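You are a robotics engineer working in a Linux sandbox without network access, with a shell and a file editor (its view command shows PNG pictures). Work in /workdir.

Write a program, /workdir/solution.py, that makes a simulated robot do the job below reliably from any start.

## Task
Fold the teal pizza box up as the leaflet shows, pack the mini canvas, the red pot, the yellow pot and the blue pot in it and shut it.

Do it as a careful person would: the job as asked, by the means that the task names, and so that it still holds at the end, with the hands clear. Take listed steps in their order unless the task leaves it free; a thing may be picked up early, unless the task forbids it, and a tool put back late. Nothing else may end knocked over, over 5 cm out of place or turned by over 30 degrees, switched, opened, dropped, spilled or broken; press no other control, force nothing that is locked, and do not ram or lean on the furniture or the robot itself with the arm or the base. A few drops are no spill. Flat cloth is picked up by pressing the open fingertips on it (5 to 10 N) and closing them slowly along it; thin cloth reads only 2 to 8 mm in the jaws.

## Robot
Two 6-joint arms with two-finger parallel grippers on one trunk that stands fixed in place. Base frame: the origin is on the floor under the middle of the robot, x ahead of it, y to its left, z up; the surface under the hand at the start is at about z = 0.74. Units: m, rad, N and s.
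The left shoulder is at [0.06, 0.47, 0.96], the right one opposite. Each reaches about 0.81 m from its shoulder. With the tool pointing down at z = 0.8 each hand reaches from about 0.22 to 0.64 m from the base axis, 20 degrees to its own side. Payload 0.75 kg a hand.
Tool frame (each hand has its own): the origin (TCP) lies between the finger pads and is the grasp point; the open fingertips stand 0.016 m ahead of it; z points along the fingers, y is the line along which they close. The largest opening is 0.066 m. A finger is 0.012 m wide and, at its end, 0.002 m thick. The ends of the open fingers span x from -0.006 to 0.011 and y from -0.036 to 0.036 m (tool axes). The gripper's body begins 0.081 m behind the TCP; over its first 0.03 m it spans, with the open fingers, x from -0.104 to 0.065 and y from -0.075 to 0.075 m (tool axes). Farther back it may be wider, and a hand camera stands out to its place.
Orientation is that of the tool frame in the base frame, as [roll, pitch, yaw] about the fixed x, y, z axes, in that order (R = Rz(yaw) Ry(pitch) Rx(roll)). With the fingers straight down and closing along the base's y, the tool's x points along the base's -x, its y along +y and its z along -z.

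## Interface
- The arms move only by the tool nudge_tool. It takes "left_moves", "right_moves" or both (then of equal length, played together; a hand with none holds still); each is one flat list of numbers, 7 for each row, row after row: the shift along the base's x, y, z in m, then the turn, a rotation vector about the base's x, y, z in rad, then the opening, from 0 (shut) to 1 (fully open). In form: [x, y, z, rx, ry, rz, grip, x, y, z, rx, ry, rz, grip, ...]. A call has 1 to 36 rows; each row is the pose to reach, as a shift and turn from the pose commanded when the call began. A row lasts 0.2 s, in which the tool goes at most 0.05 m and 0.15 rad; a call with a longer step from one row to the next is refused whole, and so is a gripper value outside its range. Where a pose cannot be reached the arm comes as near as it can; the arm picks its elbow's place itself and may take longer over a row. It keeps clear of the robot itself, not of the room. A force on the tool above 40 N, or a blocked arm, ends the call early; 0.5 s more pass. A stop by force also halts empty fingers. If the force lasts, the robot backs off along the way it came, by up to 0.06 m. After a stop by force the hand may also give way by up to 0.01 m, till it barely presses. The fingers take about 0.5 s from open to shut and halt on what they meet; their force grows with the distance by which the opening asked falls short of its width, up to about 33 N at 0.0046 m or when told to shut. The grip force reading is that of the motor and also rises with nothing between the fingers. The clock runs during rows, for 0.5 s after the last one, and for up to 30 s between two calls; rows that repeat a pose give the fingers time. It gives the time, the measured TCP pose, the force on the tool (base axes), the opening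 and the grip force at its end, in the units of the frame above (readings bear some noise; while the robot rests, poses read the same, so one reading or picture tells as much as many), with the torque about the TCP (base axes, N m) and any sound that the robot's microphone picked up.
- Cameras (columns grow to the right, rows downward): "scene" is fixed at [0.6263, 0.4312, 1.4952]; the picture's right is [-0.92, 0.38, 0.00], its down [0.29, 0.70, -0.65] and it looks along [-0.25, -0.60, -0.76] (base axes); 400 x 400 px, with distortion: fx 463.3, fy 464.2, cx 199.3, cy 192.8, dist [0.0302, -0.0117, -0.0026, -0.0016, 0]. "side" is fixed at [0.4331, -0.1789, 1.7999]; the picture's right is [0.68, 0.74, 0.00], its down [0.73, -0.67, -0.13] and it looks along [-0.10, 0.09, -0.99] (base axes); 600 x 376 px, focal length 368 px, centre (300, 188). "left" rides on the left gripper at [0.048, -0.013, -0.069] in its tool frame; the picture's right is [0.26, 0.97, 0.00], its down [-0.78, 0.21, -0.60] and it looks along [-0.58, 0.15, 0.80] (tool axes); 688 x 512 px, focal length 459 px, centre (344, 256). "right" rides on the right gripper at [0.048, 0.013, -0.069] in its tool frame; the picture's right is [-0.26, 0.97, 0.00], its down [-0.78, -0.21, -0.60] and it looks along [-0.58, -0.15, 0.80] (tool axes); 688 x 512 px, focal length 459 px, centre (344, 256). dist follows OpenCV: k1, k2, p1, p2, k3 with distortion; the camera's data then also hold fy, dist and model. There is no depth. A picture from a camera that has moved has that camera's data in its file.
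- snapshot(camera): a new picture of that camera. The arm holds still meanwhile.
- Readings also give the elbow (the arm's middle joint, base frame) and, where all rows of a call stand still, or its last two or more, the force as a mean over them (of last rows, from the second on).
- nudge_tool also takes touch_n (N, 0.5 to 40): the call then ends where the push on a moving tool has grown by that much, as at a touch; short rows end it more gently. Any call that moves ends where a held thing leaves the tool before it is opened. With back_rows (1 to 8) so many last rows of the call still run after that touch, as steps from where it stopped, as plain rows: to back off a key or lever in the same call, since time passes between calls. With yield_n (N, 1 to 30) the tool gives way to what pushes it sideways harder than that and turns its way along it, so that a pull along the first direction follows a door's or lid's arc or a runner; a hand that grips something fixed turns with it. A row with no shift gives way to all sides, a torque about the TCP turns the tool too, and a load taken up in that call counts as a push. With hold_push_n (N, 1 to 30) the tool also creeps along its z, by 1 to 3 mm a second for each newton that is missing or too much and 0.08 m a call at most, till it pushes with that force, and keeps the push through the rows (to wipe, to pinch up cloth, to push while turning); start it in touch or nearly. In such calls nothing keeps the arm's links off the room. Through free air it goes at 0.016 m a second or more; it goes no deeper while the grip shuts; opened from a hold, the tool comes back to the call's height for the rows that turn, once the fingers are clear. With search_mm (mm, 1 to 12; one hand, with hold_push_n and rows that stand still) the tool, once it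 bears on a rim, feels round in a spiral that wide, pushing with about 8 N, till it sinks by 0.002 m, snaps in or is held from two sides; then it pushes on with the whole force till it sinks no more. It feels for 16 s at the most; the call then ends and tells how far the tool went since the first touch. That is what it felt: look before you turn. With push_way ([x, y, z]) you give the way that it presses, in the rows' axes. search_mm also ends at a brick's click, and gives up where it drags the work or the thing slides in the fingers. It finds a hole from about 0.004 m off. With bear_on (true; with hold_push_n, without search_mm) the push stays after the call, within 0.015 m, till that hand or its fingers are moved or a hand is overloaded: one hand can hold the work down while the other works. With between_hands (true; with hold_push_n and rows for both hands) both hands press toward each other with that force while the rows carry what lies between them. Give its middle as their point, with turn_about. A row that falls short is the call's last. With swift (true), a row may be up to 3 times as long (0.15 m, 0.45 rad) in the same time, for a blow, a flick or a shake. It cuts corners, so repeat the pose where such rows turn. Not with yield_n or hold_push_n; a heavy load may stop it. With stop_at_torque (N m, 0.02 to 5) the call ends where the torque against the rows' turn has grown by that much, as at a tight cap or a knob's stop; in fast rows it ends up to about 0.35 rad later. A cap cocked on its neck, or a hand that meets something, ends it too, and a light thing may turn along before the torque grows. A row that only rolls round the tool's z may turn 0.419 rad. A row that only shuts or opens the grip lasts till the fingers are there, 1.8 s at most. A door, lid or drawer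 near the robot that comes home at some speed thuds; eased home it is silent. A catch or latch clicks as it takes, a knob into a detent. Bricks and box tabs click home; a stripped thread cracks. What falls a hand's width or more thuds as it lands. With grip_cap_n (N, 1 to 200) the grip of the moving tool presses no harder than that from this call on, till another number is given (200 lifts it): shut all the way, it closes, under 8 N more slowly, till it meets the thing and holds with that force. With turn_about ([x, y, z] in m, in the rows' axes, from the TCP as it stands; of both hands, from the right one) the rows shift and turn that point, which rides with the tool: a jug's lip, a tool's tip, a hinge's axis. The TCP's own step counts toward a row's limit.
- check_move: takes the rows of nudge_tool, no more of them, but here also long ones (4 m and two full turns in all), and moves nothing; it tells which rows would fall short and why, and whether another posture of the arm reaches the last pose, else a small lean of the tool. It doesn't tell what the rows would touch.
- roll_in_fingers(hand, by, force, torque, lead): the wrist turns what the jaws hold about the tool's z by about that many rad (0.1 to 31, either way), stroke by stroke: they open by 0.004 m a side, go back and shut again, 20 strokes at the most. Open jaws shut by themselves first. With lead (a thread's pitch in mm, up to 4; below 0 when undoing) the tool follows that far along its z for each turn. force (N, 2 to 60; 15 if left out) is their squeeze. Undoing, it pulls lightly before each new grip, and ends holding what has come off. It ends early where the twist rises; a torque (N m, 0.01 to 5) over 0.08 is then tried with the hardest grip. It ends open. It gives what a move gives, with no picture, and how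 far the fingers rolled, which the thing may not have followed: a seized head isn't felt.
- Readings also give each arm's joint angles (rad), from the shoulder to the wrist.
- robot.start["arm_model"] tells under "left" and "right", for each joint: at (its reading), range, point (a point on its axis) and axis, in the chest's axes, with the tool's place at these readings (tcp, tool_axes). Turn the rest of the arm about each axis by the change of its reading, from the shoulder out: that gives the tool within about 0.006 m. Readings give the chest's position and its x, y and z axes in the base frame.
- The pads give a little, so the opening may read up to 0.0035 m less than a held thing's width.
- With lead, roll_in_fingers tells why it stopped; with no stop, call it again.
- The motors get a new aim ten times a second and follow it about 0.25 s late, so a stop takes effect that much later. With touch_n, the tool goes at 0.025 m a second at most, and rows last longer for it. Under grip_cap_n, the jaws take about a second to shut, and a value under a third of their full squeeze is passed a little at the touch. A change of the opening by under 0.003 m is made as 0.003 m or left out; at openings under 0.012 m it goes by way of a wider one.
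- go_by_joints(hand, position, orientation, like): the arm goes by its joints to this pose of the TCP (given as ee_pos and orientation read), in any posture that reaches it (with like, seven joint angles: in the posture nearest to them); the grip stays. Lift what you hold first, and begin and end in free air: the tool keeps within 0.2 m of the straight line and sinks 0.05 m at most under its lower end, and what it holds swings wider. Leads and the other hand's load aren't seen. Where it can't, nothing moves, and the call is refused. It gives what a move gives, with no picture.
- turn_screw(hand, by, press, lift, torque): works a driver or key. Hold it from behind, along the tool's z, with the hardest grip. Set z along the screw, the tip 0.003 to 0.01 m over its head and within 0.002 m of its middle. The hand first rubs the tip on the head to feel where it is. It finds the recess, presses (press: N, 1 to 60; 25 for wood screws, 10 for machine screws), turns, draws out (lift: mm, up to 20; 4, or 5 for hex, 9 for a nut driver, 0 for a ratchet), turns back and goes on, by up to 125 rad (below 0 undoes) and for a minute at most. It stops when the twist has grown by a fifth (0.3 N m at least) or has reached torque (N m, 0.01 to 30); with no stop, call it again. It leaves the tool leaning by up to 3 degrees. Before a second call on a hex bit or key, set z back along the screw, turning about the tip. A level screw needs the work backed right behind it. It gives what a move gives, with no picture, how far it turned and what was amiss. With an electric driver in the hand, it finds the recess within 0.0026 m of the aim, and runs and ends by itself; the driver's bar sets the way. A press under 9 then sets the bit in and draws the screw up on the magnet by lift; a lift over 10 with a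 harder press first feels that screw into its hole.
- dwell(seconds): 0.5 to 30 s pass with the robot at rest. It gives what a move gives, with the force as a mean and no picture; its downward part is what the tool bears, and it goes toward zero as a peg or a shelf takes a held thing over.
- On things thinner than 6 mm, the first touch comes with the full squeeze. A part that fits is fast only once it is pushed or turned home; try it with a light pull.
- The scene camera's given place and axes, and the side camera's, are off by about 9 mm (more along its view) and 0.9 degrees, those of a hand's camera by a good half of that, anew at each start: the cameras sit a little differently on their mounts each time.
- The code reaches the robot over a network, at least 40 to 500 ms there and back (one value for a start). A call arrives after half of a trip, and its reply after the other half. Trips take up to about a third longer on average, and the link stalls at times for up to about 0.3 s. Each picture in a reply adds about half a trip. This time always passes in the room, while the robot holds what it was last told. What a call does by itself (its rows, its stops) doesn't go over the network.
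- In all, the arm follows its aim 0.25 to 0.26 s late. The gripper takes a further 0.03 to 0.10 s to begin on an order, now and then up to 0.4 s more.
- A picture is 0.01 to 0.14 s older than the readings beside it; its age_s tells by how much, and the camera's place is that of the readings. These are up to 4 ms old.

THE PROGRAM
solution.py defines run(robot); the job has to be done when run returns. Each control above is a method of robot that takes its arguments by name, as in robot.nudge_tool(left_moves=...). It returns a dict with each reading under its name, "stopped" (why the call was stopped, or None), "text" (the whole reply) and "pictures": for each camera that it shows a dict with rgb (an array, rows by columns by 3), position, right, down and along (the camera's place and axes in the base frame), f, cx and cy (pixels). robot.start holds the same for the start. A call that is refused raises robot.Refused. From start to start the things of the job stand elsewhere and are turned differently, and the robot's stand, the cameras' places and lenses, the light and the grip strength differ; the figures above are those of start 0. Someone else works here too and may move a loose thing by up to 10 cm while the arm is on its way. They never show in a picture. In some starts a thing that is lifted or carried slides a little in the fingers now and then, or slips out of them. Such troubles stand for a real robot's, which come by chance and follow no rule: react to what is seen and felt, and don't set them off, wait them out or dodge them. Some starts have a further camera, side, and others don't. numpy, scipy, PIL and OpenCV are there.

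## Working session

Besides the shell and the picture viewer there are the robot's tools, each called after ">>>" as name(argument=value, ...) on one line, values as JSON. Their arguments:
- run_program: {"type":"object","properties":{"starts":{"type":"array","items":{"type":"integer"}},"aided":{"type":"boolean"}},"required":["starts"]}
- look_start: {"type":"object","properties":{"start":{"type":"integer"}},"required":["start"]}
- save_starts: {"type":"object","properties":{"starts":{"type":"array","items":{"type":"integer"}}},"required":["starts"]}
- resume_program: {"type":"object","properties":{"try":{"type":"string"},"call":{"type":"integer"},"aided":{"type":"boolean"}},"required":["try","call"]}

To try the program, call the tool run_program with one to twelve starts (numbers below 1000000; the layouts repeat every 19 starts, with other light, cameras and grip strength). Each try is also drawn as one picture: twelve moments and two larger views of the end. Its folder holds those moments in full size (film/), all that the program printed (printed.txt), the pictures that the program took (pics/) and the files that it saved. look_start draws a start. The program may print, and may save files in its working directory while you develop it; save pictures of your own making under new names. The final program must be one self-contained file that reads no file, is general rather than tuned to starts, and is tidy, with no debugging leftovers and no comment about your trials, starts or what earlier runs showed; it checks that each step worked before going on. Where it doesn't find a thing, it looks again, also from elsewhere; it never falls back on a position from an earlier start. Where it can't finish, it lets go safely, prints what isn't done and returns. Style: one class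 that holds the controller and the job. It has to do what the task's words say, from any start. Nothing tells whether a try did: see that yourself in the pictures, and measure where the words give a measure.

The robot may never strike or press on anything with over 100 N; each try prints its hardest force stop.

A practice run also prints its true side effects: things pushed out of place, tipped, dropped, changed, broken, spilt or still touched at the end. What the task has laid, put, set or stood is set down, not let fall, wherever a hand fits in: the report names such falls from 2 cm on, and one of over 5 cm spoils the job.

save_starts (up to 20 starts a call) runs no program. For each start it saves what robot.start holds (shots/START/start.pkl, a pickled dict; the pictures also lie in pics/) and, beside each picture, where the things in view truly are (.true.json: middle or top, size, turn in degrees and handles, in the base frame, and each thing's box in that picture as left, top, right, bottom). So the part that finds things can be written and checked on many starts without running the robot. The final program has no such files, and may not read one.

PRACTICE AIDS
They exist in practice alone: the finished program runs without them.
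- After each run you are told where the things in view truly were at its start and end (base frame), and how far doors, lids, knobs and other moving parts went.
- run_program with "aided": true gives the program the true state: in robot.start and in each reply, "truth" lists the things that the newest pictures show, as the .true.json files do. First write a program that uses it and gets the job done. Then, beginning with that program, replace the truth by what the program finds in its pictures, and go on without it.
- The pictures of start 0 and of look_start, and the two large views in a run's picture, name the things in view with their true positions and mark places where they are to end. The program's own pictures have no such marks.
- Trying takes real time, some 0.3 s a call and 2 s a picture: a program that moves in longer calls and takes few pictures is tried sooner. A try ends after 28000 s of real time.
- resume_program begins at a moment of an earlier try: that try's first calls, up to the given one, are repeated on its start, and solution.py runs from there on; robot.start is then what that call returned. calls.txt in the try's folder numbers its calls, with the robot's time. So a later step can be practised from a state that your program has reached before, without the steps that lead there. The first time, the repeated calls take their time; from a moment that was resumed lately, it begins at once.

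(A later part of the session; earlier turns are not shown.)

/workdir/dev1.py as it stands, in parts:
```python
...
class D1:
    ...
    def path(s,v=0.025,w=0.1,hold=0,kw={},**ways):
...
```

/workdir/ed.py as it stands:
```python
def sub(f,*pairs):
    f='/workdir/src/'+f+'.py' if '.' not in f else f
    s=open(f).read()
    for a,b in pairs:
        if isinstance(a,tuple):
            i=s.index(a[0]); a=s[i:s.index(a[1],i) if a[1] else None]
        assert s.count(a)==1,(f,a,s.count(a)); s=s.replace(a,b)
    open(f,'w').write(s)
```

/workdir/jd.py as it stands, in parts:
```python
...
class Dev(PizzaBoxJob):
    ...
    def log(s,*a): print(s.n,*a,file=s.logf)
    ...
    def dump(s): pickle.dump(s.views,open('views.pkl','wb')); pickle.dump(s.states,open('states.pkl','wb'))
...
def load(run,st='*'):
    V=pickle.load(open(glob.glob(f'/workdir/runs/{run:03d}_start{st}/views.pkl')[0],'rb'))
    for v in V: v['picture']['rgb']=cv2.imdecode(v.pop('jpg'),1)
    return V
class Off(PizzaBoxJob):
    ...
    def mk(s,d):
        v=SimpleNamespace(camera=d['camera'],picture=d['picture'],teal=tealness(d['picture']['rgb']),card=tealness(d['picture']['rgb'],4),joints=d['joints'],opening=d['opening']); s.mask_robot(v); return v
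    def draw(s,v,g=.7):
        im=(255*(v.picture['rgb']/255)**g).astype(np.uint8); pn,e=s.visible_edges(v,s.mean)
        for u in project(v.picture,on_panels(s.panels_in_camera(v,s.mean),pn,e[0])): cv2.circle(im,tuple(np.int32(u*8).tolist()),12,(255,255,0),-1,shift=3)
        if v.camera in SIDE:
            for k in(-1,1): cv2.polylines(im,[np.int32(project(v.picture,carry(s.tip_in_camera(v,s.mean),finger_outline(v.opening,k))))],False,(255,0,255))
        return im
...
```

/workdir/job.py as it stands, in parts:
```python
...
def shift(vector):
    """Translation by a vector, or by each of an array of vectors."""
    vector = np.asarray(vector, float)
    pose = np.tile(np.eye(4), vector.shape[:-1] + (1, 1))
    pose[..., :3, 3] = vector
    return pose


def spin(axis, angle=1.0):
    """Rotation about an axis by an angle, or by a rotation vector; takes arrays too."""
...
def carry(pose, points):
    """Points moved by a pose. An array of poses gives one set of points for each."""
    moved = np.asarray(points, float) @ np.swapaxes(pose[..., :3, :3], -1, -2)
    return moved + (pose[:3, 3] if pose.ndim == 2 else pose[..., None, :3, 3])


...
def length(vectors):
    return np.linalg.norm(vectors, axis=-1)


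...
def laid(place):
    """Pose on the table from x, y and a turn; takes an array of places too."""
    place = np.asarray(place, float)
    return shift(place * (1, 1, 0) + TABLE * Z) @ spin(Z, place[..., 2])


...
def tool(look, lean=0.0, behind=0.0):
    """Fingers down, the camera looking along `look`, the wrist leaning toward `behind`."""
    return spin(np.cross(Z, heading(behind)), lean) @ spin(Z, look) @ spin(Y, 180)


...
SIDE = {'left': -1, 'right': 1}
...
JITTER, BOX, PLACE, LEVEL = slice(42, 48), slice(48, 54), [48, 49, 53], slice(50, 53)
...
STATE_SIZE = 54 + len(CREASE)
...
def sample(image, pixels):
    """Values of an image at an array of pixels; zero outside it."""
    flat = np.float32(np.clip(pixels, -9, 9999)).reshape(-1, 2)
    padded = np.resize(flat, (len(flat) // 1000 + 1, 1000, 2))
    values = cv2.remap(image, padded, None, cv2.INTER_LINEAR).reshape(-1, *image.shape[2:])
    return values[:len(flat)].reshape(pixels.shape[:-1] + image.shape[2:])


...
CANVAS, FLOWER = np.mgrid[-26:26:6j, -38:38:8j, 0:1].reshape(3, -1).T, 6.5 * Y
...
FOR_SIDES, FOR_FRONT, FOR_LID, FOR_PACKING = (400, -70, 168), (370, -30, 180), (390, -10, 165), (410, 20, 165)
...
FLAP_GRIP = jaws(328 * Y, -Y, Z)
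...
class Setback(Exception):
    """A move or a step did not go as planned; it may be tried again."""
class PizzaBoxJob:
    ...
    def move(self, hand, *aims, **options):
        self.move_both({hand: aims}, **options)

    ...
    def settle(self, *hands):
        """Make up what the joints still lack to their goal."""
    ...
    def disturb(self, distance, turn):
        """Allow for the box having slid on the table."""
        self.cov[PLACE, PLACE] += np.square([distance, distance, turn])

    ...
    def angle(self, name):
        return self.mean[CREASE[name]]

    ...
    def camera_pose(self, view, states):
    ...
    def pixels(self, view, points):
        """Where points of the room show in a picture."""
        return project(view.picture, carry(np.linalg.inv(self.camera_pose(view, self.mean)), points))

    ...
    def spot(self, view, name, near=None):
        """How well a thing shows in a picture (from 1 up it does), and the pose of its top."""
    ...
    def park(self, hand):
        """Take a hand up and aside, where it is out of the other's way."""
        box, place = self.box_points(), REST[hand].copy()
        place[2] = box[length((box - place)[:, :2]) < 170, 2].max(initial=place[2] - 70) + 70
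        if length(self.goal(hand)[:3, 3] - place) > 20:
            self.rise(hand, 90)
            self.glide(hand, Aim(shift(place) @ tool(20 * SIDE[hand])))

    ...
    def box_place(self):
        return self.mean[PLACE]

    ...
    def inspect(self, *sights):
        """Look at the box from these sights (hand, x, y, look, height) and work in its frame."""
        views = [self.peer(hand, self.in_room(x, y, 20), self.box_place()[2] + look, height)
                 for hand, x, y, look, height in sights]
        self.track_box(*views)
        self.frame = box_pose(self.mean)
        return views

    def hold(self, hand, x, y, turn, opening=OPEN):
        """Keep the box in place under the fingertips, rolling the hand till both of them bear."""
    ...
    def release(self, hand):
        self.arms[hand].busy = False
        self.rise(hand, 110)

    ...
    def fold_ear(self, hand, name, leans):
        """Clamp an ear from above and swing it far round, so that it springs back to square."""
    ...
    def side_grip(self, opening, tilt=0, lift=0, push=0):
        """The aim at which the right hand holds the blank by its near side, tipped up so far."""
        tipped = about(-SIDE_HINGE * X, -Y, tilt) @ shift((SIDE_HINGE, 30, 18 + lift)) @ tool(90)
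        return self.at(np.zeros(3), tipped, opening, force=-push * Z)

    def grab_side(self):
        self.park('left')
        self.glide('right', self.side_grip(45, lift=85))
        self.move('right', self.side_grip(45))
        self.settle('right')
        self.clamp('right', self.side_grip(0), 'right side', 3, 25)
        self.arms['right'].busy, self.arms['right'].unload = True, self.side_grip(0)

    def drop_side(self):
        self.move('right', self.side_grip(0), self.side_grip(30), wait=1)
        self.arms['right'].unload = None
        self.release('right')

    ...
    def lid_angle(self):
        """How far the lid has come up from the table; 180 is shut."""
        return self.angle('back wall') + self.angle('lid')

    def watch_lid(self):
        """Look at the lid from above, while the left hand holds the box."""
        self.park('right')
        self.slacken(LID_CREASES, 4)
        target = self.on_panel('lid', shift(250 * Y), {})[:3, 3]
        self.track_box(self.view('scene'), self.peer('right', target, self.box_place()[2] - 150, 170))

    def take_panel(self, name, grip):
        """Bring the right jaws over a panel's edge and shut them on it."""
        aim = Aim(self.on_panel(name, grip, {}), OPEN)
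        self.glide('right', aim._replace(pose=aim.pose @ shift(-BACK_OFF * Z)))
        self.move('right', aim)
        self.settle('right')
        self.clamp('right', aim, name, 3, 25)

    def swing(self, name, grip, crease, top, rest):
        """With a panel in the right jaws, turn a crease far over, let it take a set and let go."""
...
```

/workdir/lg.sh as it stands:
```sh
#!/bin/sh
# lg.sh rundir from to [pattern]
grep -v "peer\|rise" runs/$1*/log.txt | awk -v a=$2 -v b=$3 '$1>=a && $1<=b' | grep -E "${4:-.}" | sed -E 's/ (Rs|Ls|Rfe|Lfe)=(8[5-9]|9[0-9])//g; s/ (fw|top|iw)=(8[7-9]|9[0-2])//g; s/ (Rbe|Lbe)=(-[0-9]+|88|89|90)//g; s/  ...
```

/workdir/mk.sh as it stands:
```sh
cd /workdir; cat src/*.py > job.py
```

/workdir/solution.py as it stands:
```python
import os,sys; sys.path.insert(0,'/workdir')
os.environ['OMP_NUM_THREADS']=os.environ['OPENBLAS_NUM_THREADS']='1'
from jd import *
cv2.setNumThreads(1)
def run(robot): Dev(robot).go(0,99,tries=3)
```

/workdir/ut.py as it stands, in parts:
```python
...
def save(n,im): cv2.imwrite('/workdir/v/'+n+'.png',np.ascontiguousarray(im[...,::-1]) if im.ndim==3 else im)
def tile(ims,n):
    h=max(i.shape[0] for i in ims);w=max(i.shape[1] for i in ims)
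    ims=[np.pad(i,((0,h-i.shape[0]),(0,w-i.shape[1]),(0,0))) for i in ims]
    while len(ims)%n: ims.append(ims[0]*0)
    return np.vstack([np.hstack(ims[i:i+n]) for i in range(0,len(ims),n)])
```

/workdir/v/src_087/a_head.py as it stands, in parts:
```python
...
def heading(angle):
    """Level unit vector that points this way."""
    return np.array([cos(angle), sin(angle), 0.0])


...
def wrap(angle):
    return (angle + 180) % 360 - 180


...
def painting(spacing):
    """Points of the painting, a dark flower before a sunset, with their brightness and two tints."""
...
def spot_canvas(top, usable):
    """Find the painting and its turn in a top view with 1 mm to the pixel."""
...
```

```bash
cd /workdir && python - <<'E'
from jd import *
o=Off(); I=[]
for run,st,L in ((87,172,(32,26)),(87,177,(90,91,94,95))):
    V=load(run,st)
    for i in L:
        d=V[i]; o.mean=V[min(i+2,len(V)-1)]['mean'] if st==177 and i<92 else d['mean']; o.cov=d['cov']; v=o.mk(d); I.append(cv2.resize(o.draw(v,1),None,fx=.7,fy=.7,interpolation=cv2.INTER_AREA))
ut.save('a',ut.tile(I,3))
E
cat cvev.py | head -30
```

```text
from jd import *
out=pickle.load(open('v/cv.pkl','rb')); vis={(p[0],p[1]):p[2] for p in pickle.load(open('v/cvp.pkl','rb'))}; o=Off(); R=[]; t0=time.time()
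for d,i,v in out:
    t=v['truth']['mini canvas']; v=dict(v,picture=dict(v['picture'],rgb=cv2.imdecode(v['jpg'],1))); o.mean=v['mean']; o.cov=v['cov']; w=o.mk(v)
    sc,p=o.spot(w,'mini canvas'); e=p[:2,3]-np.array(t['centre'][:2])*1000
    R.append((d[5:],i,sc,length(e),wrap(bearing(p[:,0])-t['yaw']),vis.get((d,i),0)))
print((time.time()-t0)/len(R))
T=[r for r in R if r[3]<20]; F=[r for r in R if r[3]>=20]
print('true visible',np.sort([r[2] for r in T if r[5]])[[0,1,2,3,5,10,30,60]].round(2),len([r for r in T if r[5]]),len(vis))
print('true other',np.sort([r[2] for r in T if not r[5]]).round(2))
print('false',[(r[0],r[1],round(r[2],2),round(r[3])) for r in sorted(F,key=lambda r:-r[2])[:6]])
print('missed',[(r[0],r[1],round(r[2],2),round(r[5])) for r in F if r[5]])
N=np.array([r[3:5] for r in T if 0<r[5]<260]); print('turn err',N[:,1].mean(),N[:,1].std(),abs(N[:,1]).max(),'pos',N[:,0].mean(),N[:,0].max())
```

View /workdir/v/a.png

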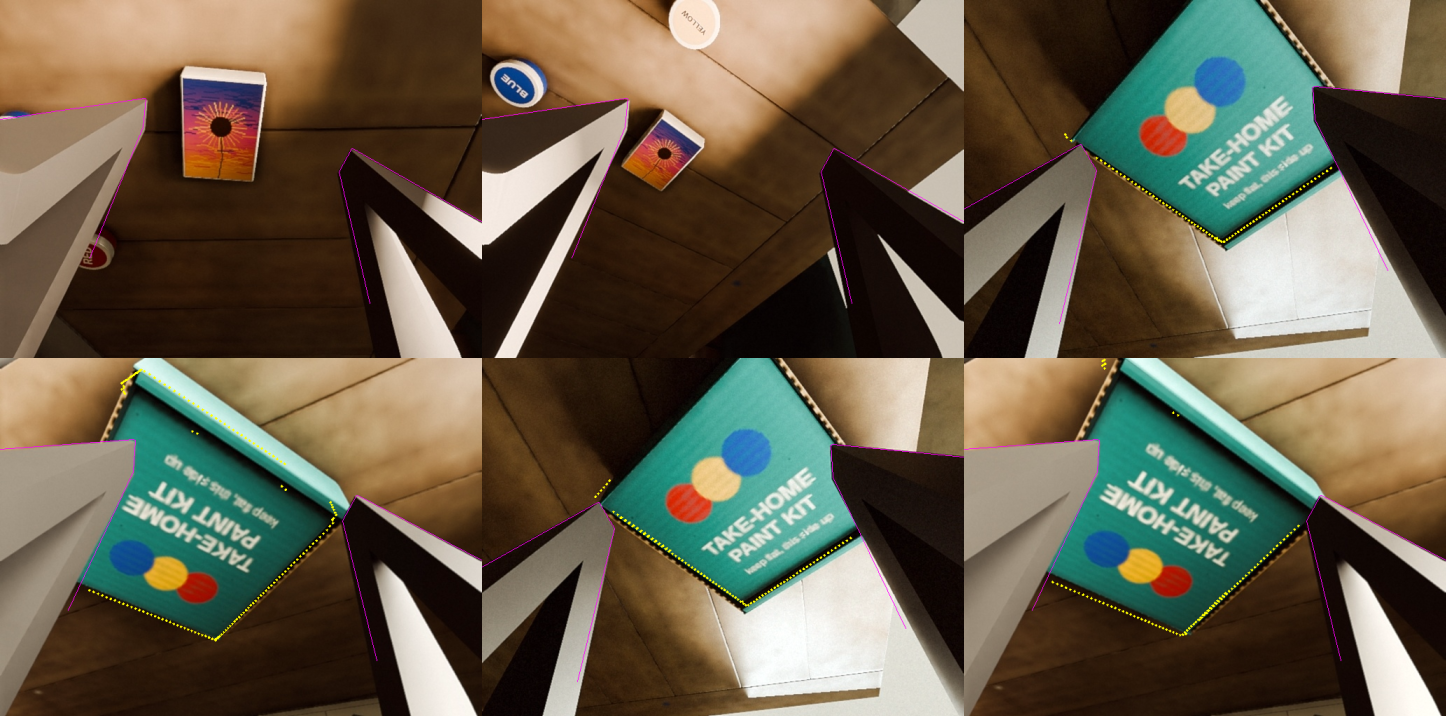

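```bash
cd /workdir && cat > cv2data.py <<'E'
from jd import *
import job
D=[]
def grab(top,usable):
    D[-1].update(top=cv2.imencode('.png',np.uint8(top))[1],usable=np.packbits(usable),shape=usable.shape); return 0,np.zeros(2,int),0
job.spot_canvas=grab
import os
for r in sorted(glob.glob('runs/0[6-8][0-9]_start*')):
    run=int(r[5:8]); st=int(r.split('start')[1])
    if run<64 or not os.path.exists(r+'/views.pkl'): continue
    try: V=load(run,st)
    except Exception: continue
    o=Off(); k=0
    for i,d in enumerate(V):
        if d['camera'] not in SIDE or not any(x in d['title'] for x in('things','room','canvas')) or len(d['mean'])!=STATE_SIZE: continue
        t=d['truth'].get('mini canvas') or next((w['truth']['mini canvas'] for w in V if 'mini canvas' in w['truth']),None)
        if t is None: continue
        o.mean=d['mean']; o.cov=d['cov']; v=o.mk(d); c=np.array(t['centre'])*1000; c[2]=758
        vis=sample(v.free,o.pixels(v,carry(shift(c)@spin(Z,t['yaw']),CANVAS*.8))).min()>.9 and length(c-o.camera_pose(v,o.mean)[:3,3])<500
        k+=1
        if not vis and k>4: continue
        D.append(dict(run=run,st=st,i=i,vis=vis,c=c[:2]-(190,-280),yaw=t['yaw'],title=d['title'])); o.spot(v,'mini canvas')
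pickle.dump(D,open('v/cv2.pkl','wb')); print(len(D),sum(d['vis'] for d in D),len({d['st'] for d in D}))
E
python cv2data.py; ls -la v/cv2.pkl
```

```text
486 336 60
-rw-r--r-- 1 agent agent 136131624 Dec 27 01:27 v/cv2.pkl
```

```bash
cd /workdir && cat > cv2ev.py <<'E'
from jd import *
D=pickle.load(open('v/cv2.pkl','rb'))
P=[];F=[]
x,y=np.mgrid[-30:31,-42:43]; G=np.c_[x.ravel(),y.ravel(),0*x.ravel()]
for d in D:
    top=np.float32(cv2.imdecode(d['top'],1)); us=np.unpackbits(d['usable'])[:np.prod(d['shape'])].reshape(d['shape'])>0
    sc,cell,turn=spot_canvas(top,us); e=length(cell-d['c'])
    patch=sample(top,carry(shift((*cell,0))@spin(Z,turn),G)[:,1::-1]).reshape(61,85,3)
    if e<14 and abs(wrap(turn-d['yaw']))<25: P.append((sc,d['st'],d['i'],d['vis'],patch))
    elif sc>0: F.append((sc,d['st'],d['i'],d['vis'],patch,e))
    if e<14:
        xx,yy=np.mgrid[:us.shape[0],:us.shape[1]]; sc,cell,turn=spot_canvas(top,us&(np.hypot(xx-cell[0],yy-cell[1])>50))
        if sc>0: F.append((sc,d['st'],d['i'],0,sample(top,carry(shift((*cell,0))@spin(Z,turn),G)[:,1::-1]).reshape(61,85,3),99))
pickle.dump((P,F),open('v/cv2p.pkl','wb'))
P.sort(key=lambda p:p[0]); F.sort(key=lambda p:-p[0]); Pv=[p for p in P if p[3]]
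print(len(Pv),[(round(float(p[0]),2),p[1]) for p in Pv[:14]]); print([(round(float(p[0]),2),p[1],int(p[5])) for p in F[:10]]); print('missed',[(p[1],p[2],int(p[5]),round(float(p[0]),2)) for p in F if p[3]])
big=lambda p:cv2.resize(np.uint8(p),None,fx=1.6,fy=1.6)
ut.save('a',ut.tile([big(p[4]) for p in Pv[:20]]+[big(p[4]) for p in Pv[20::32][:9]]+[big(np.mean([p[4] for p in Pv],0))]+[big(p[4]) for p in F[:20]],10))
E
python cv2ev.py
```

```text
333 [(0.83, 168), (0.88, 172), (0.88, 172), (0.89, 172), (0.89, 172), (0.89, 172), (0.89, 172), (0.9, 172), (0.9, 172), (0.91, 172), (0.91, 172), (0.91, 172), (0.91, 172), (0.98, 145)]
[(1.27, 86, 14), (0.98, 171, 4), (0.98, 142, 99), (0.98, 93, 99), (0.96, 142, 297), (0.96, 61, 99), (0.96, 145, 99), (0.96, 156, 358), (0.95, 142, 311), (0.95, 137, 195)]
missed [(171, 26, 4, 0.98), (135, 33, 130, 0.84), (135, 72, 121, 0.84)]
```

View /workdir/v/a.png

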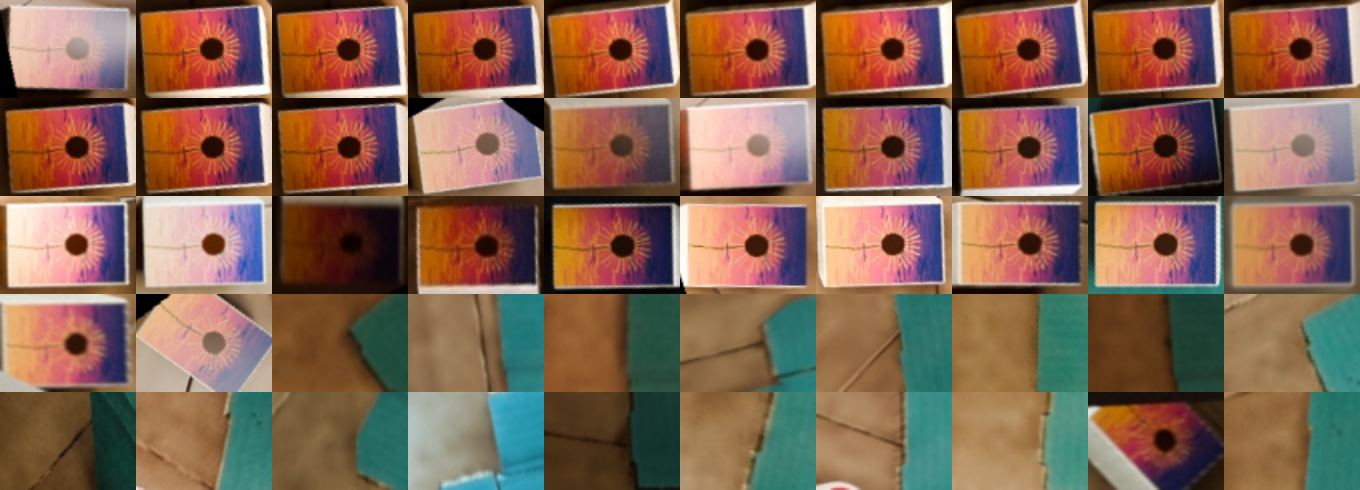

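```bash
cd /workdir && python - <<'E'
from ed import sub
sub('a_head',
("""    peaks = np.argwhere((spots == cv2.dilate(spots, np.ones((9, 9)))) & usable & (spots > 0.2))
    if not len(peaks):""","""    peaks = np.argwhere((spots == cv2.dilate(spots, np.ones((9, 9)))) & usable & (spots > 0.1))
    if len(peaks):
        heart, petals = (sample(light[..., 0], np.flip(peaks[:, None] + radius * WAYS, -1)) for radius in (3, 11))
        peaks = peaks[np.sort(petals - heart)[:, 1] > 0.2]
    if not len(peaks):"""),
("""    ways = np.array([heading(angle)[:2] for angle in range(0, 360, 20)])
""",""),
("radius * ways, -1)) for radius in (15","radius * WAYS, -1)) for radius in (15"),
("CANVAS, FLOWER =","WAYS = np.array([heading(angle)[:2] for angle in range(0, 360, 20)])\nCANVAS, FLOWER ="))
E
sh mk.sh; python cv2ev.py; python - <<'E'
from jd import *
P,F=pickle.load(open('v/cv2p.pkl','rb'))
pts,sh=painting(2)
def corr(p):
    l=np.log(cv2.GaussianBlur(p,(0,0),1)+10)@np.float32([(1, 0, 1), (1, -1, -1), (1, 1, 0)]); s=l[pts[:,0].astype(int)+30,pts[:,1].astype(int)+42]
    return np.r_[(s*sh).mean(0)/(s.std(0)+.01),s.std(0)]
T=np.array([corr(p[4]) for p in P if p[3]]); N=np.array([corr(p[4]) for p in F if p[5]>20])
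print(np.quantile(T,[0,.01,.05,.5,.95],0).round(2)); print(np.quantile(N,[.05,.5,.95,.99,1],0).round(2))
E
```

```text
334 [(0.81, 135), (0.83, 168), (0.88, 172), (0.88, 172), (0.89, 172), (0.89, 172), (0.89, 172), (0.89, 172), (0.9, 172), (0.9, 172), (0.91, 172), (0.91, 172), (0.91, 172), (0.91, 172)]
[(1.27, 86, 14), (0.98, 171, 4), (0.98, 142, 99), (0.96, 61, 99), (0.96, 156, 358), (0.95, 142, 311), (0.95, 137, 195), (0.95, 76, 286), (0.95, 149, 99), (0.95, 120, 99)]
missed [(171, 26, 4, 0.98), (135, 72, 4, 0.75)]
[[0.44 0.72 0.48 0.32 0.09 0.06]
 [0.46 0.72 0.53 0.44 0.12 0.09]
 [0.7  0.73 0.68 0.66 0.24 0.14]
 [0.93 0.9  0.82 1.05 0.42 0.22]
 [0.96 0.95 0.86 1.36 0.89 0.31]]
[[ 0.23 -0.09 -0.18  0.28  0.02  0.02]
 [ 0.51  0.52  0.38  1.05  0.16  0.25]
 [ 0.66  0.73  0.79  2.21  0.37  0.54]
 [ 0.71  0.77  0.83  2.73  0.44  0.6 ]
 [ 0.73  0.79  0.85  3.03  0.69  0.72]]
```

View /workdir/v/a.png

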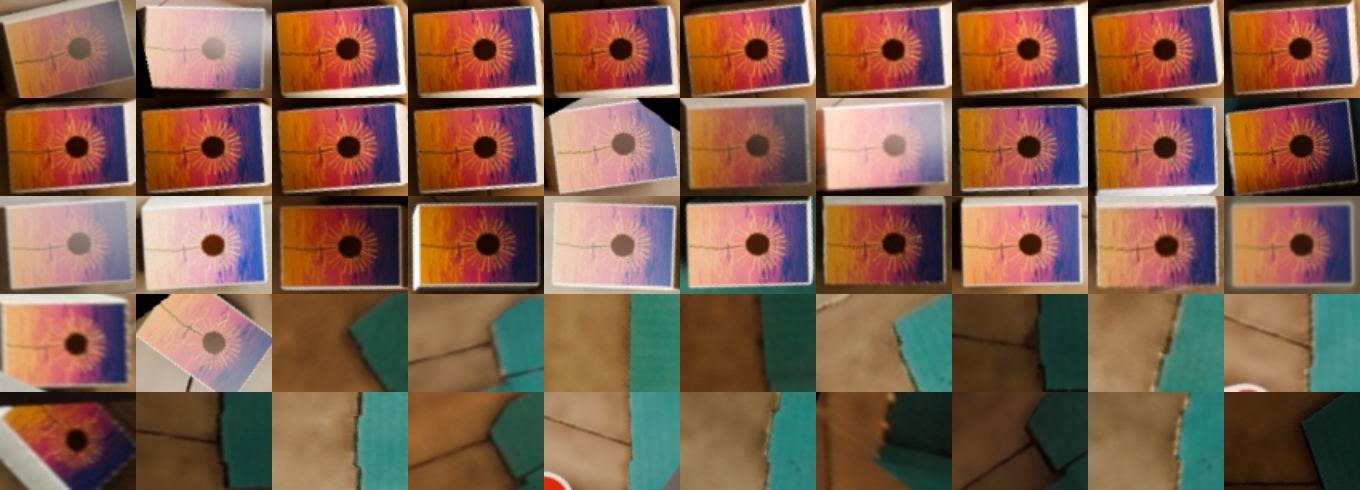

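```bash
cd /workdir && cat > t3.py <<'E'
from jd import *
P,F=pickle.load(open('v/cv2p.pkl','rb'))
pts,sh0=painting(2); x,y=pts[:,0],pts[:,1]; rad=length(pts[:,:2]-FLOWER[:2])
def chan(p):
    c=cv2.GaussianBlur(p,(0,0),1)+10; s=c.sum(-1); r,g,b=np.moveaxis(c,-1,0)
    return np.stack([np.log(s),(b-g)/s,(r-g)/s],-1)
def seen(p): return chan(p)[x.astype(int)+30,y.astype(int)+42]
T=np.array([seen(p[4]) for p in P if p[3] and p[0]>1.1]); Z_=(T-T.mean(1,keepdims=True))/T.std(1,keepdims=True); M=Z_.mean(0)
ky,kr=(-34,-12,0,12,24,35),(5,8,16,20)
A=np.c_[np.array([np.interp(y,ky,e) for e in np.eye(6)]).T,np.array([np.interp(rad,kr,e) for e in np.eye(4)[:3]]).T]
W=np.linalg.lstsq(A,M,rcond=None)[0].round(1); print(W.T); S=A@W; S=(S-S.mean(0))/S.std(0)
def corr(p):
    s=seen(p); return np.r_[(s*S).mean(0)/(s.std(0)+(.005,.002,.002)),s.std(0)]
Tt=np.array([corr(p[4]) for p in P if p[3]]); N=np.array([corr(p[4]) for p in F if p[5]>20])
print(np.quantile(Tt,[0,.01,.05,.5,.95],0).round(2)); print(np.quantile(N,[.05,.5,.95,.99,1],0).round(2))
E
python t3.py
```

```text
[[ 0.9  0.6  0.2 -0.  -1.  -1.7 -3.4  0.2  0.3]
 [-1.4 -0.4  0.7  0.8  1.5  2.  -1.7 -1.2 -0.6]
 [-0.6  0.5  1.   0.8 -1.  -2.9  0.4 -0.5  0. ]]
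[[0.61 0.74 0.55 0.11 0.03 0.02]
 [0.66 0.86 0.61 0.14 0.04 0.03]
 [0.79 0.86 0.71 0.24 0.07 0.05]
 [0.95 0.94 0.87 0.36 0.12 0.08]
 [0.97 0.97 0.92 0.43 0.17 0.12]]
[[ 0.25 -0.08 -0.22  0.09  0.01  0.01]
 [ 0.56  0.55  0.39  0.35  0.04  0.07]
 [ 0.72  0.77  0.8   0.74  0.12  0.18]
 [ 0.75  0.79  0.85  0.91  0.14  0.2 ]
 [ 0.78  0.81  0.86  1.02  0.16  0.23]]
```

```bash
cd /workdir && python - <<'E'
from ed import sub
sub('a_head',
(("    knots, radius = (-34","    return np.c_[x, y, 0 * x]"),"""    radius = length(np.c_[x, y] - FLOWER[:2])
    shades = np.transpose([
        np.interp(y, (-34, -12, 0, 12, 24, 35), sky) + np.interp(radius, (5, 8, 16, 20), flower) for sky, flower in (
            ((0.9, 0.6, 0.2, 0, -1, -1.7), (-3.4, 0.2, 0.3, 0)),
            ((-1.4, -0.4, 0.7, 0.8, 1.5, 2), (-1.7, -1.2, -0.6, 0)),
            ((-0.6, 0.5, 1, 0.8, -1, -2.9), (0.4, -0.5, 0, 0)))])
"""),
(("    light = np.log(cv2.GaussianBlur(top, (0, 0), 1) + 10) @","    if not len(peaks):"),"""    red, green, blue = np.moveaxis(cv2.GaussianBlur(top, (0, 0), 1) + 10, -1, 0)
    total = red + green + blue
    light = np.dstack([np.log(total), (blue - green) / total, (red - green) / total])
    spots = cv2.GaussianBlur(light[..., 0], (0, 0), 9) - cv2.GaussianBlur(light[..., 0], (0, 0), 4)
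    peaks = np.argwhere((spots == cv2.dilate(spots, np.ones((9, 9)))) & usable & (spots > 0.03))
    if len(peaks):
        heart, petals = (np.sort(sample(light[..., 0], np.flip(peaks[:, None] + radius * WAYS, -1)))
                         for radius in (3.5, 10))
        peaks = peaks[petals[:, 1] > heart[:, -3] + 0.02]
"""),
("(seen.std(1) + 0.01)) @ (0.8, 0.4, 0.2)","(seen.std(1) + 0.003)) @ (0.8, 0.5, 0.3)"))
E
sh mk.sh; python cv2ev.py
```

```text
335 [(1.04, 168), (1.05, 135), (1.19, 135), (1.2, 145), (1.26, 172), (1.26, 172), (1.26, 172), (1.27, 168), (1.27, 172), (1.27, 172), (1.27, 172), (1.27, 172), (1.28, 172), (1.28, 172)]
[(1.51, 86, 14), (1.17, 119, 3), (1.16, 120, 99), (1.15, 142, 99), (1.13, 174, 99), (1.13, 127, 99), (1.12, 171, 4), (1.11, 175, 99), (1.11, 149, 99), (1.11, 176, 99)]
missed [(171, 26, 4, 1.12)]
```

View /workdir/v/a.png

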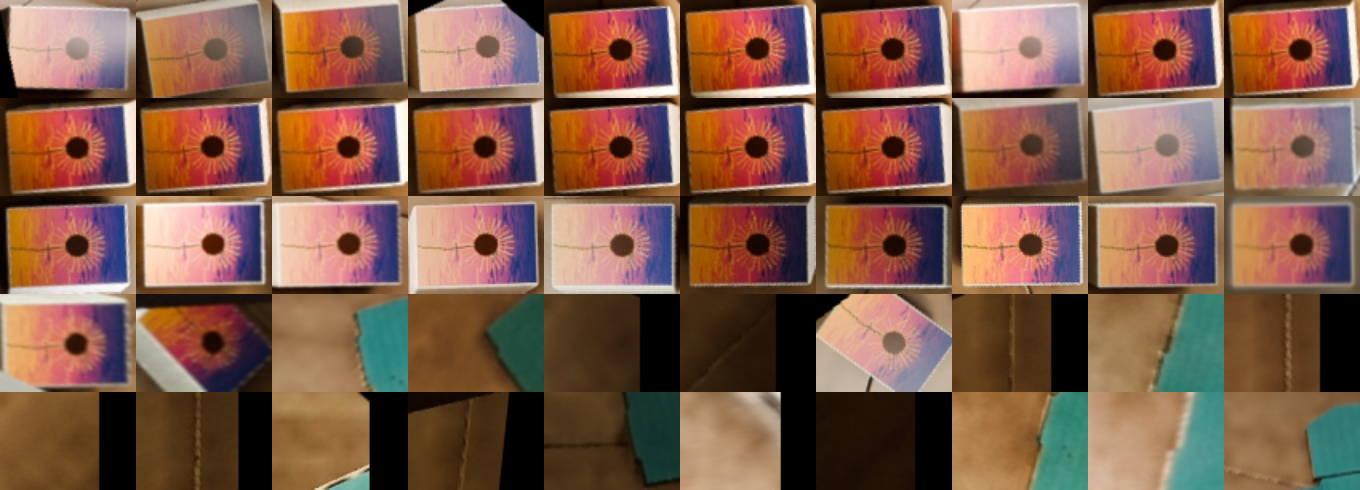

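```bash
cd /workdir && python - <<'E'
from jd import *
P,F=pickle.load(open('v/cv2p.pkl','rb'))
def m(p,r0=3.5,r1=10):
    l=np.log((cv2.GaussianBlur(p,(0,0),1)+10).sum(-1)); h,q=(np.sort(sample(l,np.flip((30,48.5)+r*WAYS,-1))) for r in (r0,r1)); return q[1]-h[-3],np.median(q)-np.median(h)
T=np.array([(*m(p[4]),p[0]) for p in P if p[3]]); N=np.array([(*m(p[4]),p[0]) for p in F if p[5]>20])
print(T[np.argsort(T[:,0])[:10]].round(2).tolist()); print(N[np.argsort(-N[:,2])[:25]].round(2).tolist())
for g in (.05,.08,.1,.15): print(g,np.sort(N[N[:,0]>g,2])[-5:].round(2))
E
```

```text
[[0.06, 0.19, 1.04], [0.22, 0.33, 1.05], [0.25, 0.34, 1.31], [0.26, 0.37, 1.27], [0.3, 0.39, 1.41], [0.42, 0.53, 1.38], [0.46, 0.62, 1.3], [0.49, 0.59, 1.2], [0.52, 0.6, 1.47], [0.52, 0.88, 1.43]]
[[-0.02, 0.09, 1.16], [-0.05, 0.31, 1.15], [-0.12, 0.09, 1.13], [-0.07, 0.06, 1.13], [0.03, 0.07, 1.11], [-0.03, 0.21, 1.11], [-0.04, 0.07, 1.11], [0.02, 0.08, 1.1], [0.03, 0.07, 1.09], [0.03, 0.07, 1.09], [-0.03, 0.05, 1.09], [-0.09, 0.4, 1.08], [0.03, 0.13, 1.08], [0.02, 0.09, 1.08], [-0.04, 0.1, 1.08], [0.02, 0.1, 1.07], [0.01, 0.14, 1.07], [0.05, 0.09, 1.07], [0.02, 0.1, 1.06], [0.01, 0.12, 1.06], [0.0, 0.17, 1.05], [-0.04, 0.3, 1.04], [0.01, 0.09, 1.04], [-0.04, 0.17, 1.04], [0.03, 0.09, 1.03]]
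0.05 [0.91 0.91 0.94 0.97 0.99]
0.08 [0.88 0.88 0.91 0.91 0.94]
0.1 [0.88 0.88 0.91 0.91 0.94]
0.15 [0.88 0.88 0.91 0.91 0.94]
```

```bash
cd /workdir && python - <<'E'
from ed import sub
sub('a_head',("heart[:, -3] + 0.02]","heart[:, -3] + 0.12]"),("@ (0.8, 0.5, 0.3)","@ (0.75, 0.46, 0.28)"))
E
sh mk.sh; python cv2ev.py; python - <<'E'
from jd import *
D=pickle.load(open('v/cv2.pkl','rb')); R=[]
for d in D:
    if not d['vis']: continue
    top=np.float32(cv2.imdecode(d['top'],1)); us=np.unpackbits(d['usable'])[:np.prod(d['shape'])].reshape(d['shape'])>0
    sc,cell,turn=spot_canvas(top,us); R.append((sc,length(cell-d['c']),wrap(turn-d['yaw'])))
R=np.array(R); R=R[R[:,0]>1]; print(len(R),np.quantile(abs(R[:,2]),[.5,.9,.99,1]),R[:,2].mean(),np.quantile(R[:,1],[.5,.9,.99,1]))
E
W=150 ./lg.sh 087_start169 520 545
```

```text
334 [(0.97, 135), (1.11, 135), (1.11, 145), (1.17, 172), (1.17, 172), (1.17, 172), (1.18, 168), (1.18, 172), (1.18, 172), (1.18, 172), (1.19, 172), (1.19, 172), (1.19, 172), (1.19, 172)]
[(1.41, 86, 14), (1.09, 119, 3), (1.05, 142, 99), (1.04, 171, 4), (1.01, 76, 285), (0.88, 141, 424), (0.87, 57, 561), (0.86, 121, 277), (0.85, 141, 99), (0.85, 164, 424)]
missed [(171, 26, 4, 1.04)]
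334 [ 1.  3.  6. 36.] -0.6317365269461108 [ 3.6056  7.0711 10.9361 12.1655]
520 s 66 left red pot near 17.5 [-4. -1.]
520 STEP 13 packing the red pot t=1000 wall=1744 cpu=24 | 411,22,165 Lbe=86 top=82 iw=97 flap=69 e(-3,-1,-0.3,t-0) top+7 iw-7
523 v 67 left 90 e(-3,-1,-0.3,t-0) top+7 iw-7
526 s 68 left yellow pot near 7.6 [-3. 1.]
526 T yellow pot left [376. 223. 745.] [451. 49. 748.] lean 0
528 s 69 left yellow pot near 8.1 [-4. 1.]
529 transfer:1216 l[85 -187 31] e[0 -1 2] o60.5/0 | 411,22,165 top=82 iw=97 lid=7 Rw=86 Lw=87 flap=69
531 transfer:1218 l[85 -186 3] e[0 -1 -1] o60.5/0 | 411,22,165 top=82 iw=97 lid=7 Rw=86 Lw=87 flap=69
532 transfer:1219 l[86 -187 1] e[2 -1 -4] o0.0/10 | 411,22,165 top=82 iw=97 lid=7 Rw=86 Lw=87 flap=69
532 SETBACK the yellow pot is not in the jaws ['pack:1943', 'bring:1281', 'transfer:1221'] | 411,22,165 top=82 iw=97 lid=7 Rw=86 Lw=87 flap=69
533 <lambda>:2026 l[86 -187 0] e[0 0 -1] o15.9/0 | 411,22,165 top=82 iw=97 lid=7 Rw=86 Lw=87 flap=69
534 <lambda>:2027 l[86 -187 45] e[0 0 -1] o15.9/0 | 411,22,165 top=82 iw=97 lid=7 Rw=86 Lw=87 flap=69
537 <lambda>:2026 r[18 310 230] e[0 1 -1] o65.9/0 | 411,22,165 top=82 iw=97 bw=30 lid=7 Rw=86 Lw=87 flap=69
538 <lambda>:2027 r[15 311 275] e[-2 1 0] o65.9/0 | 411,22,165 top=82 iw=97 lid=7 Rw=86 Lw=87 flap=69
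543 v 70 left 89 e(-3,-0,-0.2,t0) top+7 iw-7
```

```bash
cd /workdir && sed -n 175,260p src/e_things.py; for s in runs/087*; do echo -n "${s#runs/}: "; n=$(grep "STEP 6" $s/log.txt | cut -d' ' -f1); awk -v a=$n '$1>a' $s/log.txt | grep " v " | head -2 | tail -1 | cut -c1-100 | tr '\n' ' '; grep "STEP 6" $s/log.txt | grep -oE " (Rs|Ls|Rfe|Lfe)=-?[0-9]+" | tr -d '\n'; echo; done
```

```text
        self.find_things()
        for wanted in (ready, ready, aside):
            for name in THINGS:
                self.note_obstacles(name)
                if not wanted(name, self.places[name]):
                    self.bring(name, wanted, spots, lambda: None)
        if not all(aside(*item) for item in self.places.items()):
            raise Setback('a thing stays in the way of the blank')

    # --------------------------------------------------------------------------- sliding the blank

    def drag(self, strokes, push):
        """Press shut fingertips on something and draw it along their paths."""
        def aim(hand, point, force=np.zeros(3)):
            return Aim(shift(point) @ strokes[hand][1], 0, np.r_[force, 0, 0, 0])

        for hand, (path, _) in strokes.items():
            if len(strokes) == 1:
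                self.make_room(hand, path.mean(0))
            self.rise(hand, 70)
        for hand in sorted(strokes, key=lambda hand: length(self.goal(hand)[:3, 3] - REST[hand]), reverse=True):
            self.glide(hand, aim(hand, strokes[hand][0][0] + 50 * Z))
        self.move_both({hand: [aim(hand, path[0] + 8 * Z), aim(hand, path[0] + Z, -push * Z)]
                        for hand, (path, _) in strokes.items()}, step=12, grip_cap_n=10)
        try:
            self.move_both({hand: [aim(hand, end + Z, push * (0.5 * (end - start) / length(end - start) - Z))
                                   for start, end in zip(path, path[1:])]
                            for hand, (path, _) in strokes.items()}, step=10)
        except Setback:  # a stroke that is cut short still does some good
            for hand in strokes:
                self.rise(hand, 70)
        else:
            self.move_both({hand: [aim(hand, path[-1] + Z, -push * Z), aim(hand, path[-1] + 5 * Z),
                                   aim(hand, path[-1] + 70 * Z)] for hand, (path, _) in strokes.items()})

    def route(self):
        """The places through which the flat blank slides to where its sides are raised."""
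        x, y, turn = self.box_place()
        turn = wrap(turn - 90) + 90
        detour = DETOUR[int(y < DETOUR[0][1] + 25 and turn > 0):] if turn < 80 else ()
        return [np.array(place, float) for place in ((x, y, turn), *detour, FOR_SIDES)]

    def plan_stroke(self, start, end):
        """Paths for fingertips that bring the blank nearer to a place, and where it will then be."""
        handles = HANDLES if self.angle('left side') + self.angle('right side') < 10 else HANDLES[abs(HANDLES[:, 0]) < 50]
        for part in np.array([1, 0.6, 0.3]) * min(1, 45 / (abs(end[2] - start[2]) + 1e-6)):
            route = np.linspace(start, start + 1.08 * part * (end - start), 5)
            paths = np.swapaxes(carry(laid(route), handles + 2 * HALF_CARD * Z), 0, 1)
            paths = [path for path in paths if all(inside(PRESSABLE, point) for point in path)]
            strokes = {hand: [(path, self.leaning(hand, path, 20 * SIDE[hand])) for path in paths] for hand in SIDE}
            pairs = [{'left': left, 'right': right} for left in strokes['left'] for right in strokes['right']
                     if left[1] is not None and right[1] is not None
                     and (left[0] - right[0])[:, 1].min() > 130 and length(left[0][0] - right[0][0]) > 250]
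            if pairs:
                return max(pairs, key=lambda pair: length(pair['left'][0][0] - pair['right'][0][0])
                           - 400 * sum(1 + turn[2, 2] for _, turn in pair.values())), start + part * (end - start)
        middle = self.blank_middle() + HALF_CARD * Z
        hand = min(SIDE, key=lambda hand: length(SHOULDER[hand] - middle))
        slide = (end - start) * (1, 1, 0) + (0.1, 0, 0)
        path = middle + np.outer((0, 1), slide * min(1, 80 / length(slide)))
        turn = self.leaning(hand, path, 20 * SIDE[hand])
        if turn is None:
            raise Setback('no hand reaches the blank')
        return {hand: (path, turn)}, start + path[1] - path[0]

    def slide_blank(self):
        """Slide and turn the flat blank to where its sides are raised."""
        for stroke in range(14):
            start, end, *_ = self.route()
            lack, ease = start - FOR_SIDES, 1 + max(stroke - 6, 0) / 6
            if length(lack[:2]) < 14 * ease and abs(lack[2]) < 5 * ease:
                return
            strokes, reached = self.plan_stroke(start, end)
            self.drag(strokes, 8)
            self.disturb(12, 3 + abs(reached[2] - start[2]) / 6)
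            self.mean[PLACE] = reached
            self.park('left')
            self.track_box(self.peer('right', self.blank_middle(), 30, 190))
        raise Setback('the blank does not slide into place')

087_start150: 272   v 36 left 211 e(-2,1,-0.1,t0) Rbe+4  Ls=88 Rfe=88 Lfe=88
087_start167: 274   v 38 left 244 e(2,-3,-0.2,t-0) Rbe+6  Ls=87 Rfe=88 Lfe=88
087_start168: 320   v 43 left 134 e(0,-1,-0.2,t0)   Ls=89 Rfe=88 Lfe=88
087_start169: 268   v 36 left 236 e(-3,1,-0.0,t-0) Rbe+13  Ls=87 Rfe=89 Lfe=88
087_start170: 288   v 37 left 255 e(-2,0,-0.3,t0) Rbe+10  Ls=88 Rfe=88 Lfe=88
087_start171: 393   v 51 left 183 e(-3,1,0.4,t0) Rbe+8  Ls=87 Rfe=88 Lfe=88
087_start172: 13   v 4 right 160 e(-3,-6,0.3,t0)  
087_start173: 316   v 44 left 248 e(-2,-3,-1.0,t0) Rbe+7  Ls=88 Rfe=88 Lfe=87
087_start174: 398   v 51 left 231 e(-4,1,0.5,t0) Rbe+10  Ls=86 Rfe=88 Lfe=88
087_start175: 288   v 38 left 240 e(-3,-1,-0.5,t0) Rbe+10  Ls=88 Rfe=89 Lfe=88
087_start176: 285   v 38 left 234 e(1,-1,-0.2,t-0) Rs+4 Rbe+11  Ls=87 Rfe=88 Lfe=88
087_start177: 315   v 44 left 177 e(-3,-2,-0.9,t0) Rbe+8  Ls=87 Rfe=88 Lfe=87
```

```bash
cd /workdir && python - <<'E'
from ed import sub
sub('f_fold',
(("    def fold_front_ears(self):","    def raise_front_wall"),'''    def place_for_front(self):
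        """Slide the blank by its near side to where the front is folded."""
        def placed(distance, turn):
            lack = self.box_place() - FOR_FRONT
            return length(lack[:2]) < distance and abs(wrap(lack[2])) < turn

        for _ in range(3):
            if not placed(10, 3):
                self.grab_side()
                self.frame, self.arms['right'].unload = laid(FOR_FRONT), None
                self.move('right', self.side_grip(0), step=10, turn=2)
                self.settle('right')
                self.mean[PLACE] = FOR_FRONT
                self.disturb(5, 3)
                self.drop_side()
            self.inspect(('right', 0, 60, -120, 140), ('left', -50, -100, 150, 150), ('left', 40, -100, 90, 110))
            if placed(12, 4):
                return

    def fold_front_ears(self):
        ears = ('right front ear', 'left front ear')
        self.place_for_front()
        self.park('left')
        self.hold('right', 0, 120, tool(-90, 30, 90))
        for name in ears:
            if self.angle(name) < 78:
                self.fold_ear('left', name, (0, 4, 8, 12))
        self.release('right')
        self.disturb(3, 1)
        self.inspect(('right', 0, 0, -120, 160), ('left', 0, -100, 120, 150))
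        if min(map(self.angle, ears)) < 72:
            raise Setback('a front ear does not stay in')

'''),
("""        self.watch_lid()
        self.take_panel('flap', FLAP_GRIP)
        self.swing('flap', FLAP_GRIP, 'flap', 120, 70)
""","""        for _ in range(3):
            self.watch_lid()
            if self.angle('flap') > 50:
                return
            self.take_panel('flap', FLAP_GRIP)
            self.swing('flap', FLAP_GRIP, 'flap', 120, 70)
        raise Setback('the flap does not stay up')
"""))
sub('g_end',("if abs(self.lid_angle() - 181) > 5:","if self.lid_angle() < 172:"))
E
sh mk.sh; python mock.py | tail -1; awk 'length>120' job.py | wc -l; cp job.py solution.py; cp -r src v/src_088
```

```text
['Pm:l0', 'Pr:l15', 'Py:l0', 'Pb:l0']
3
```

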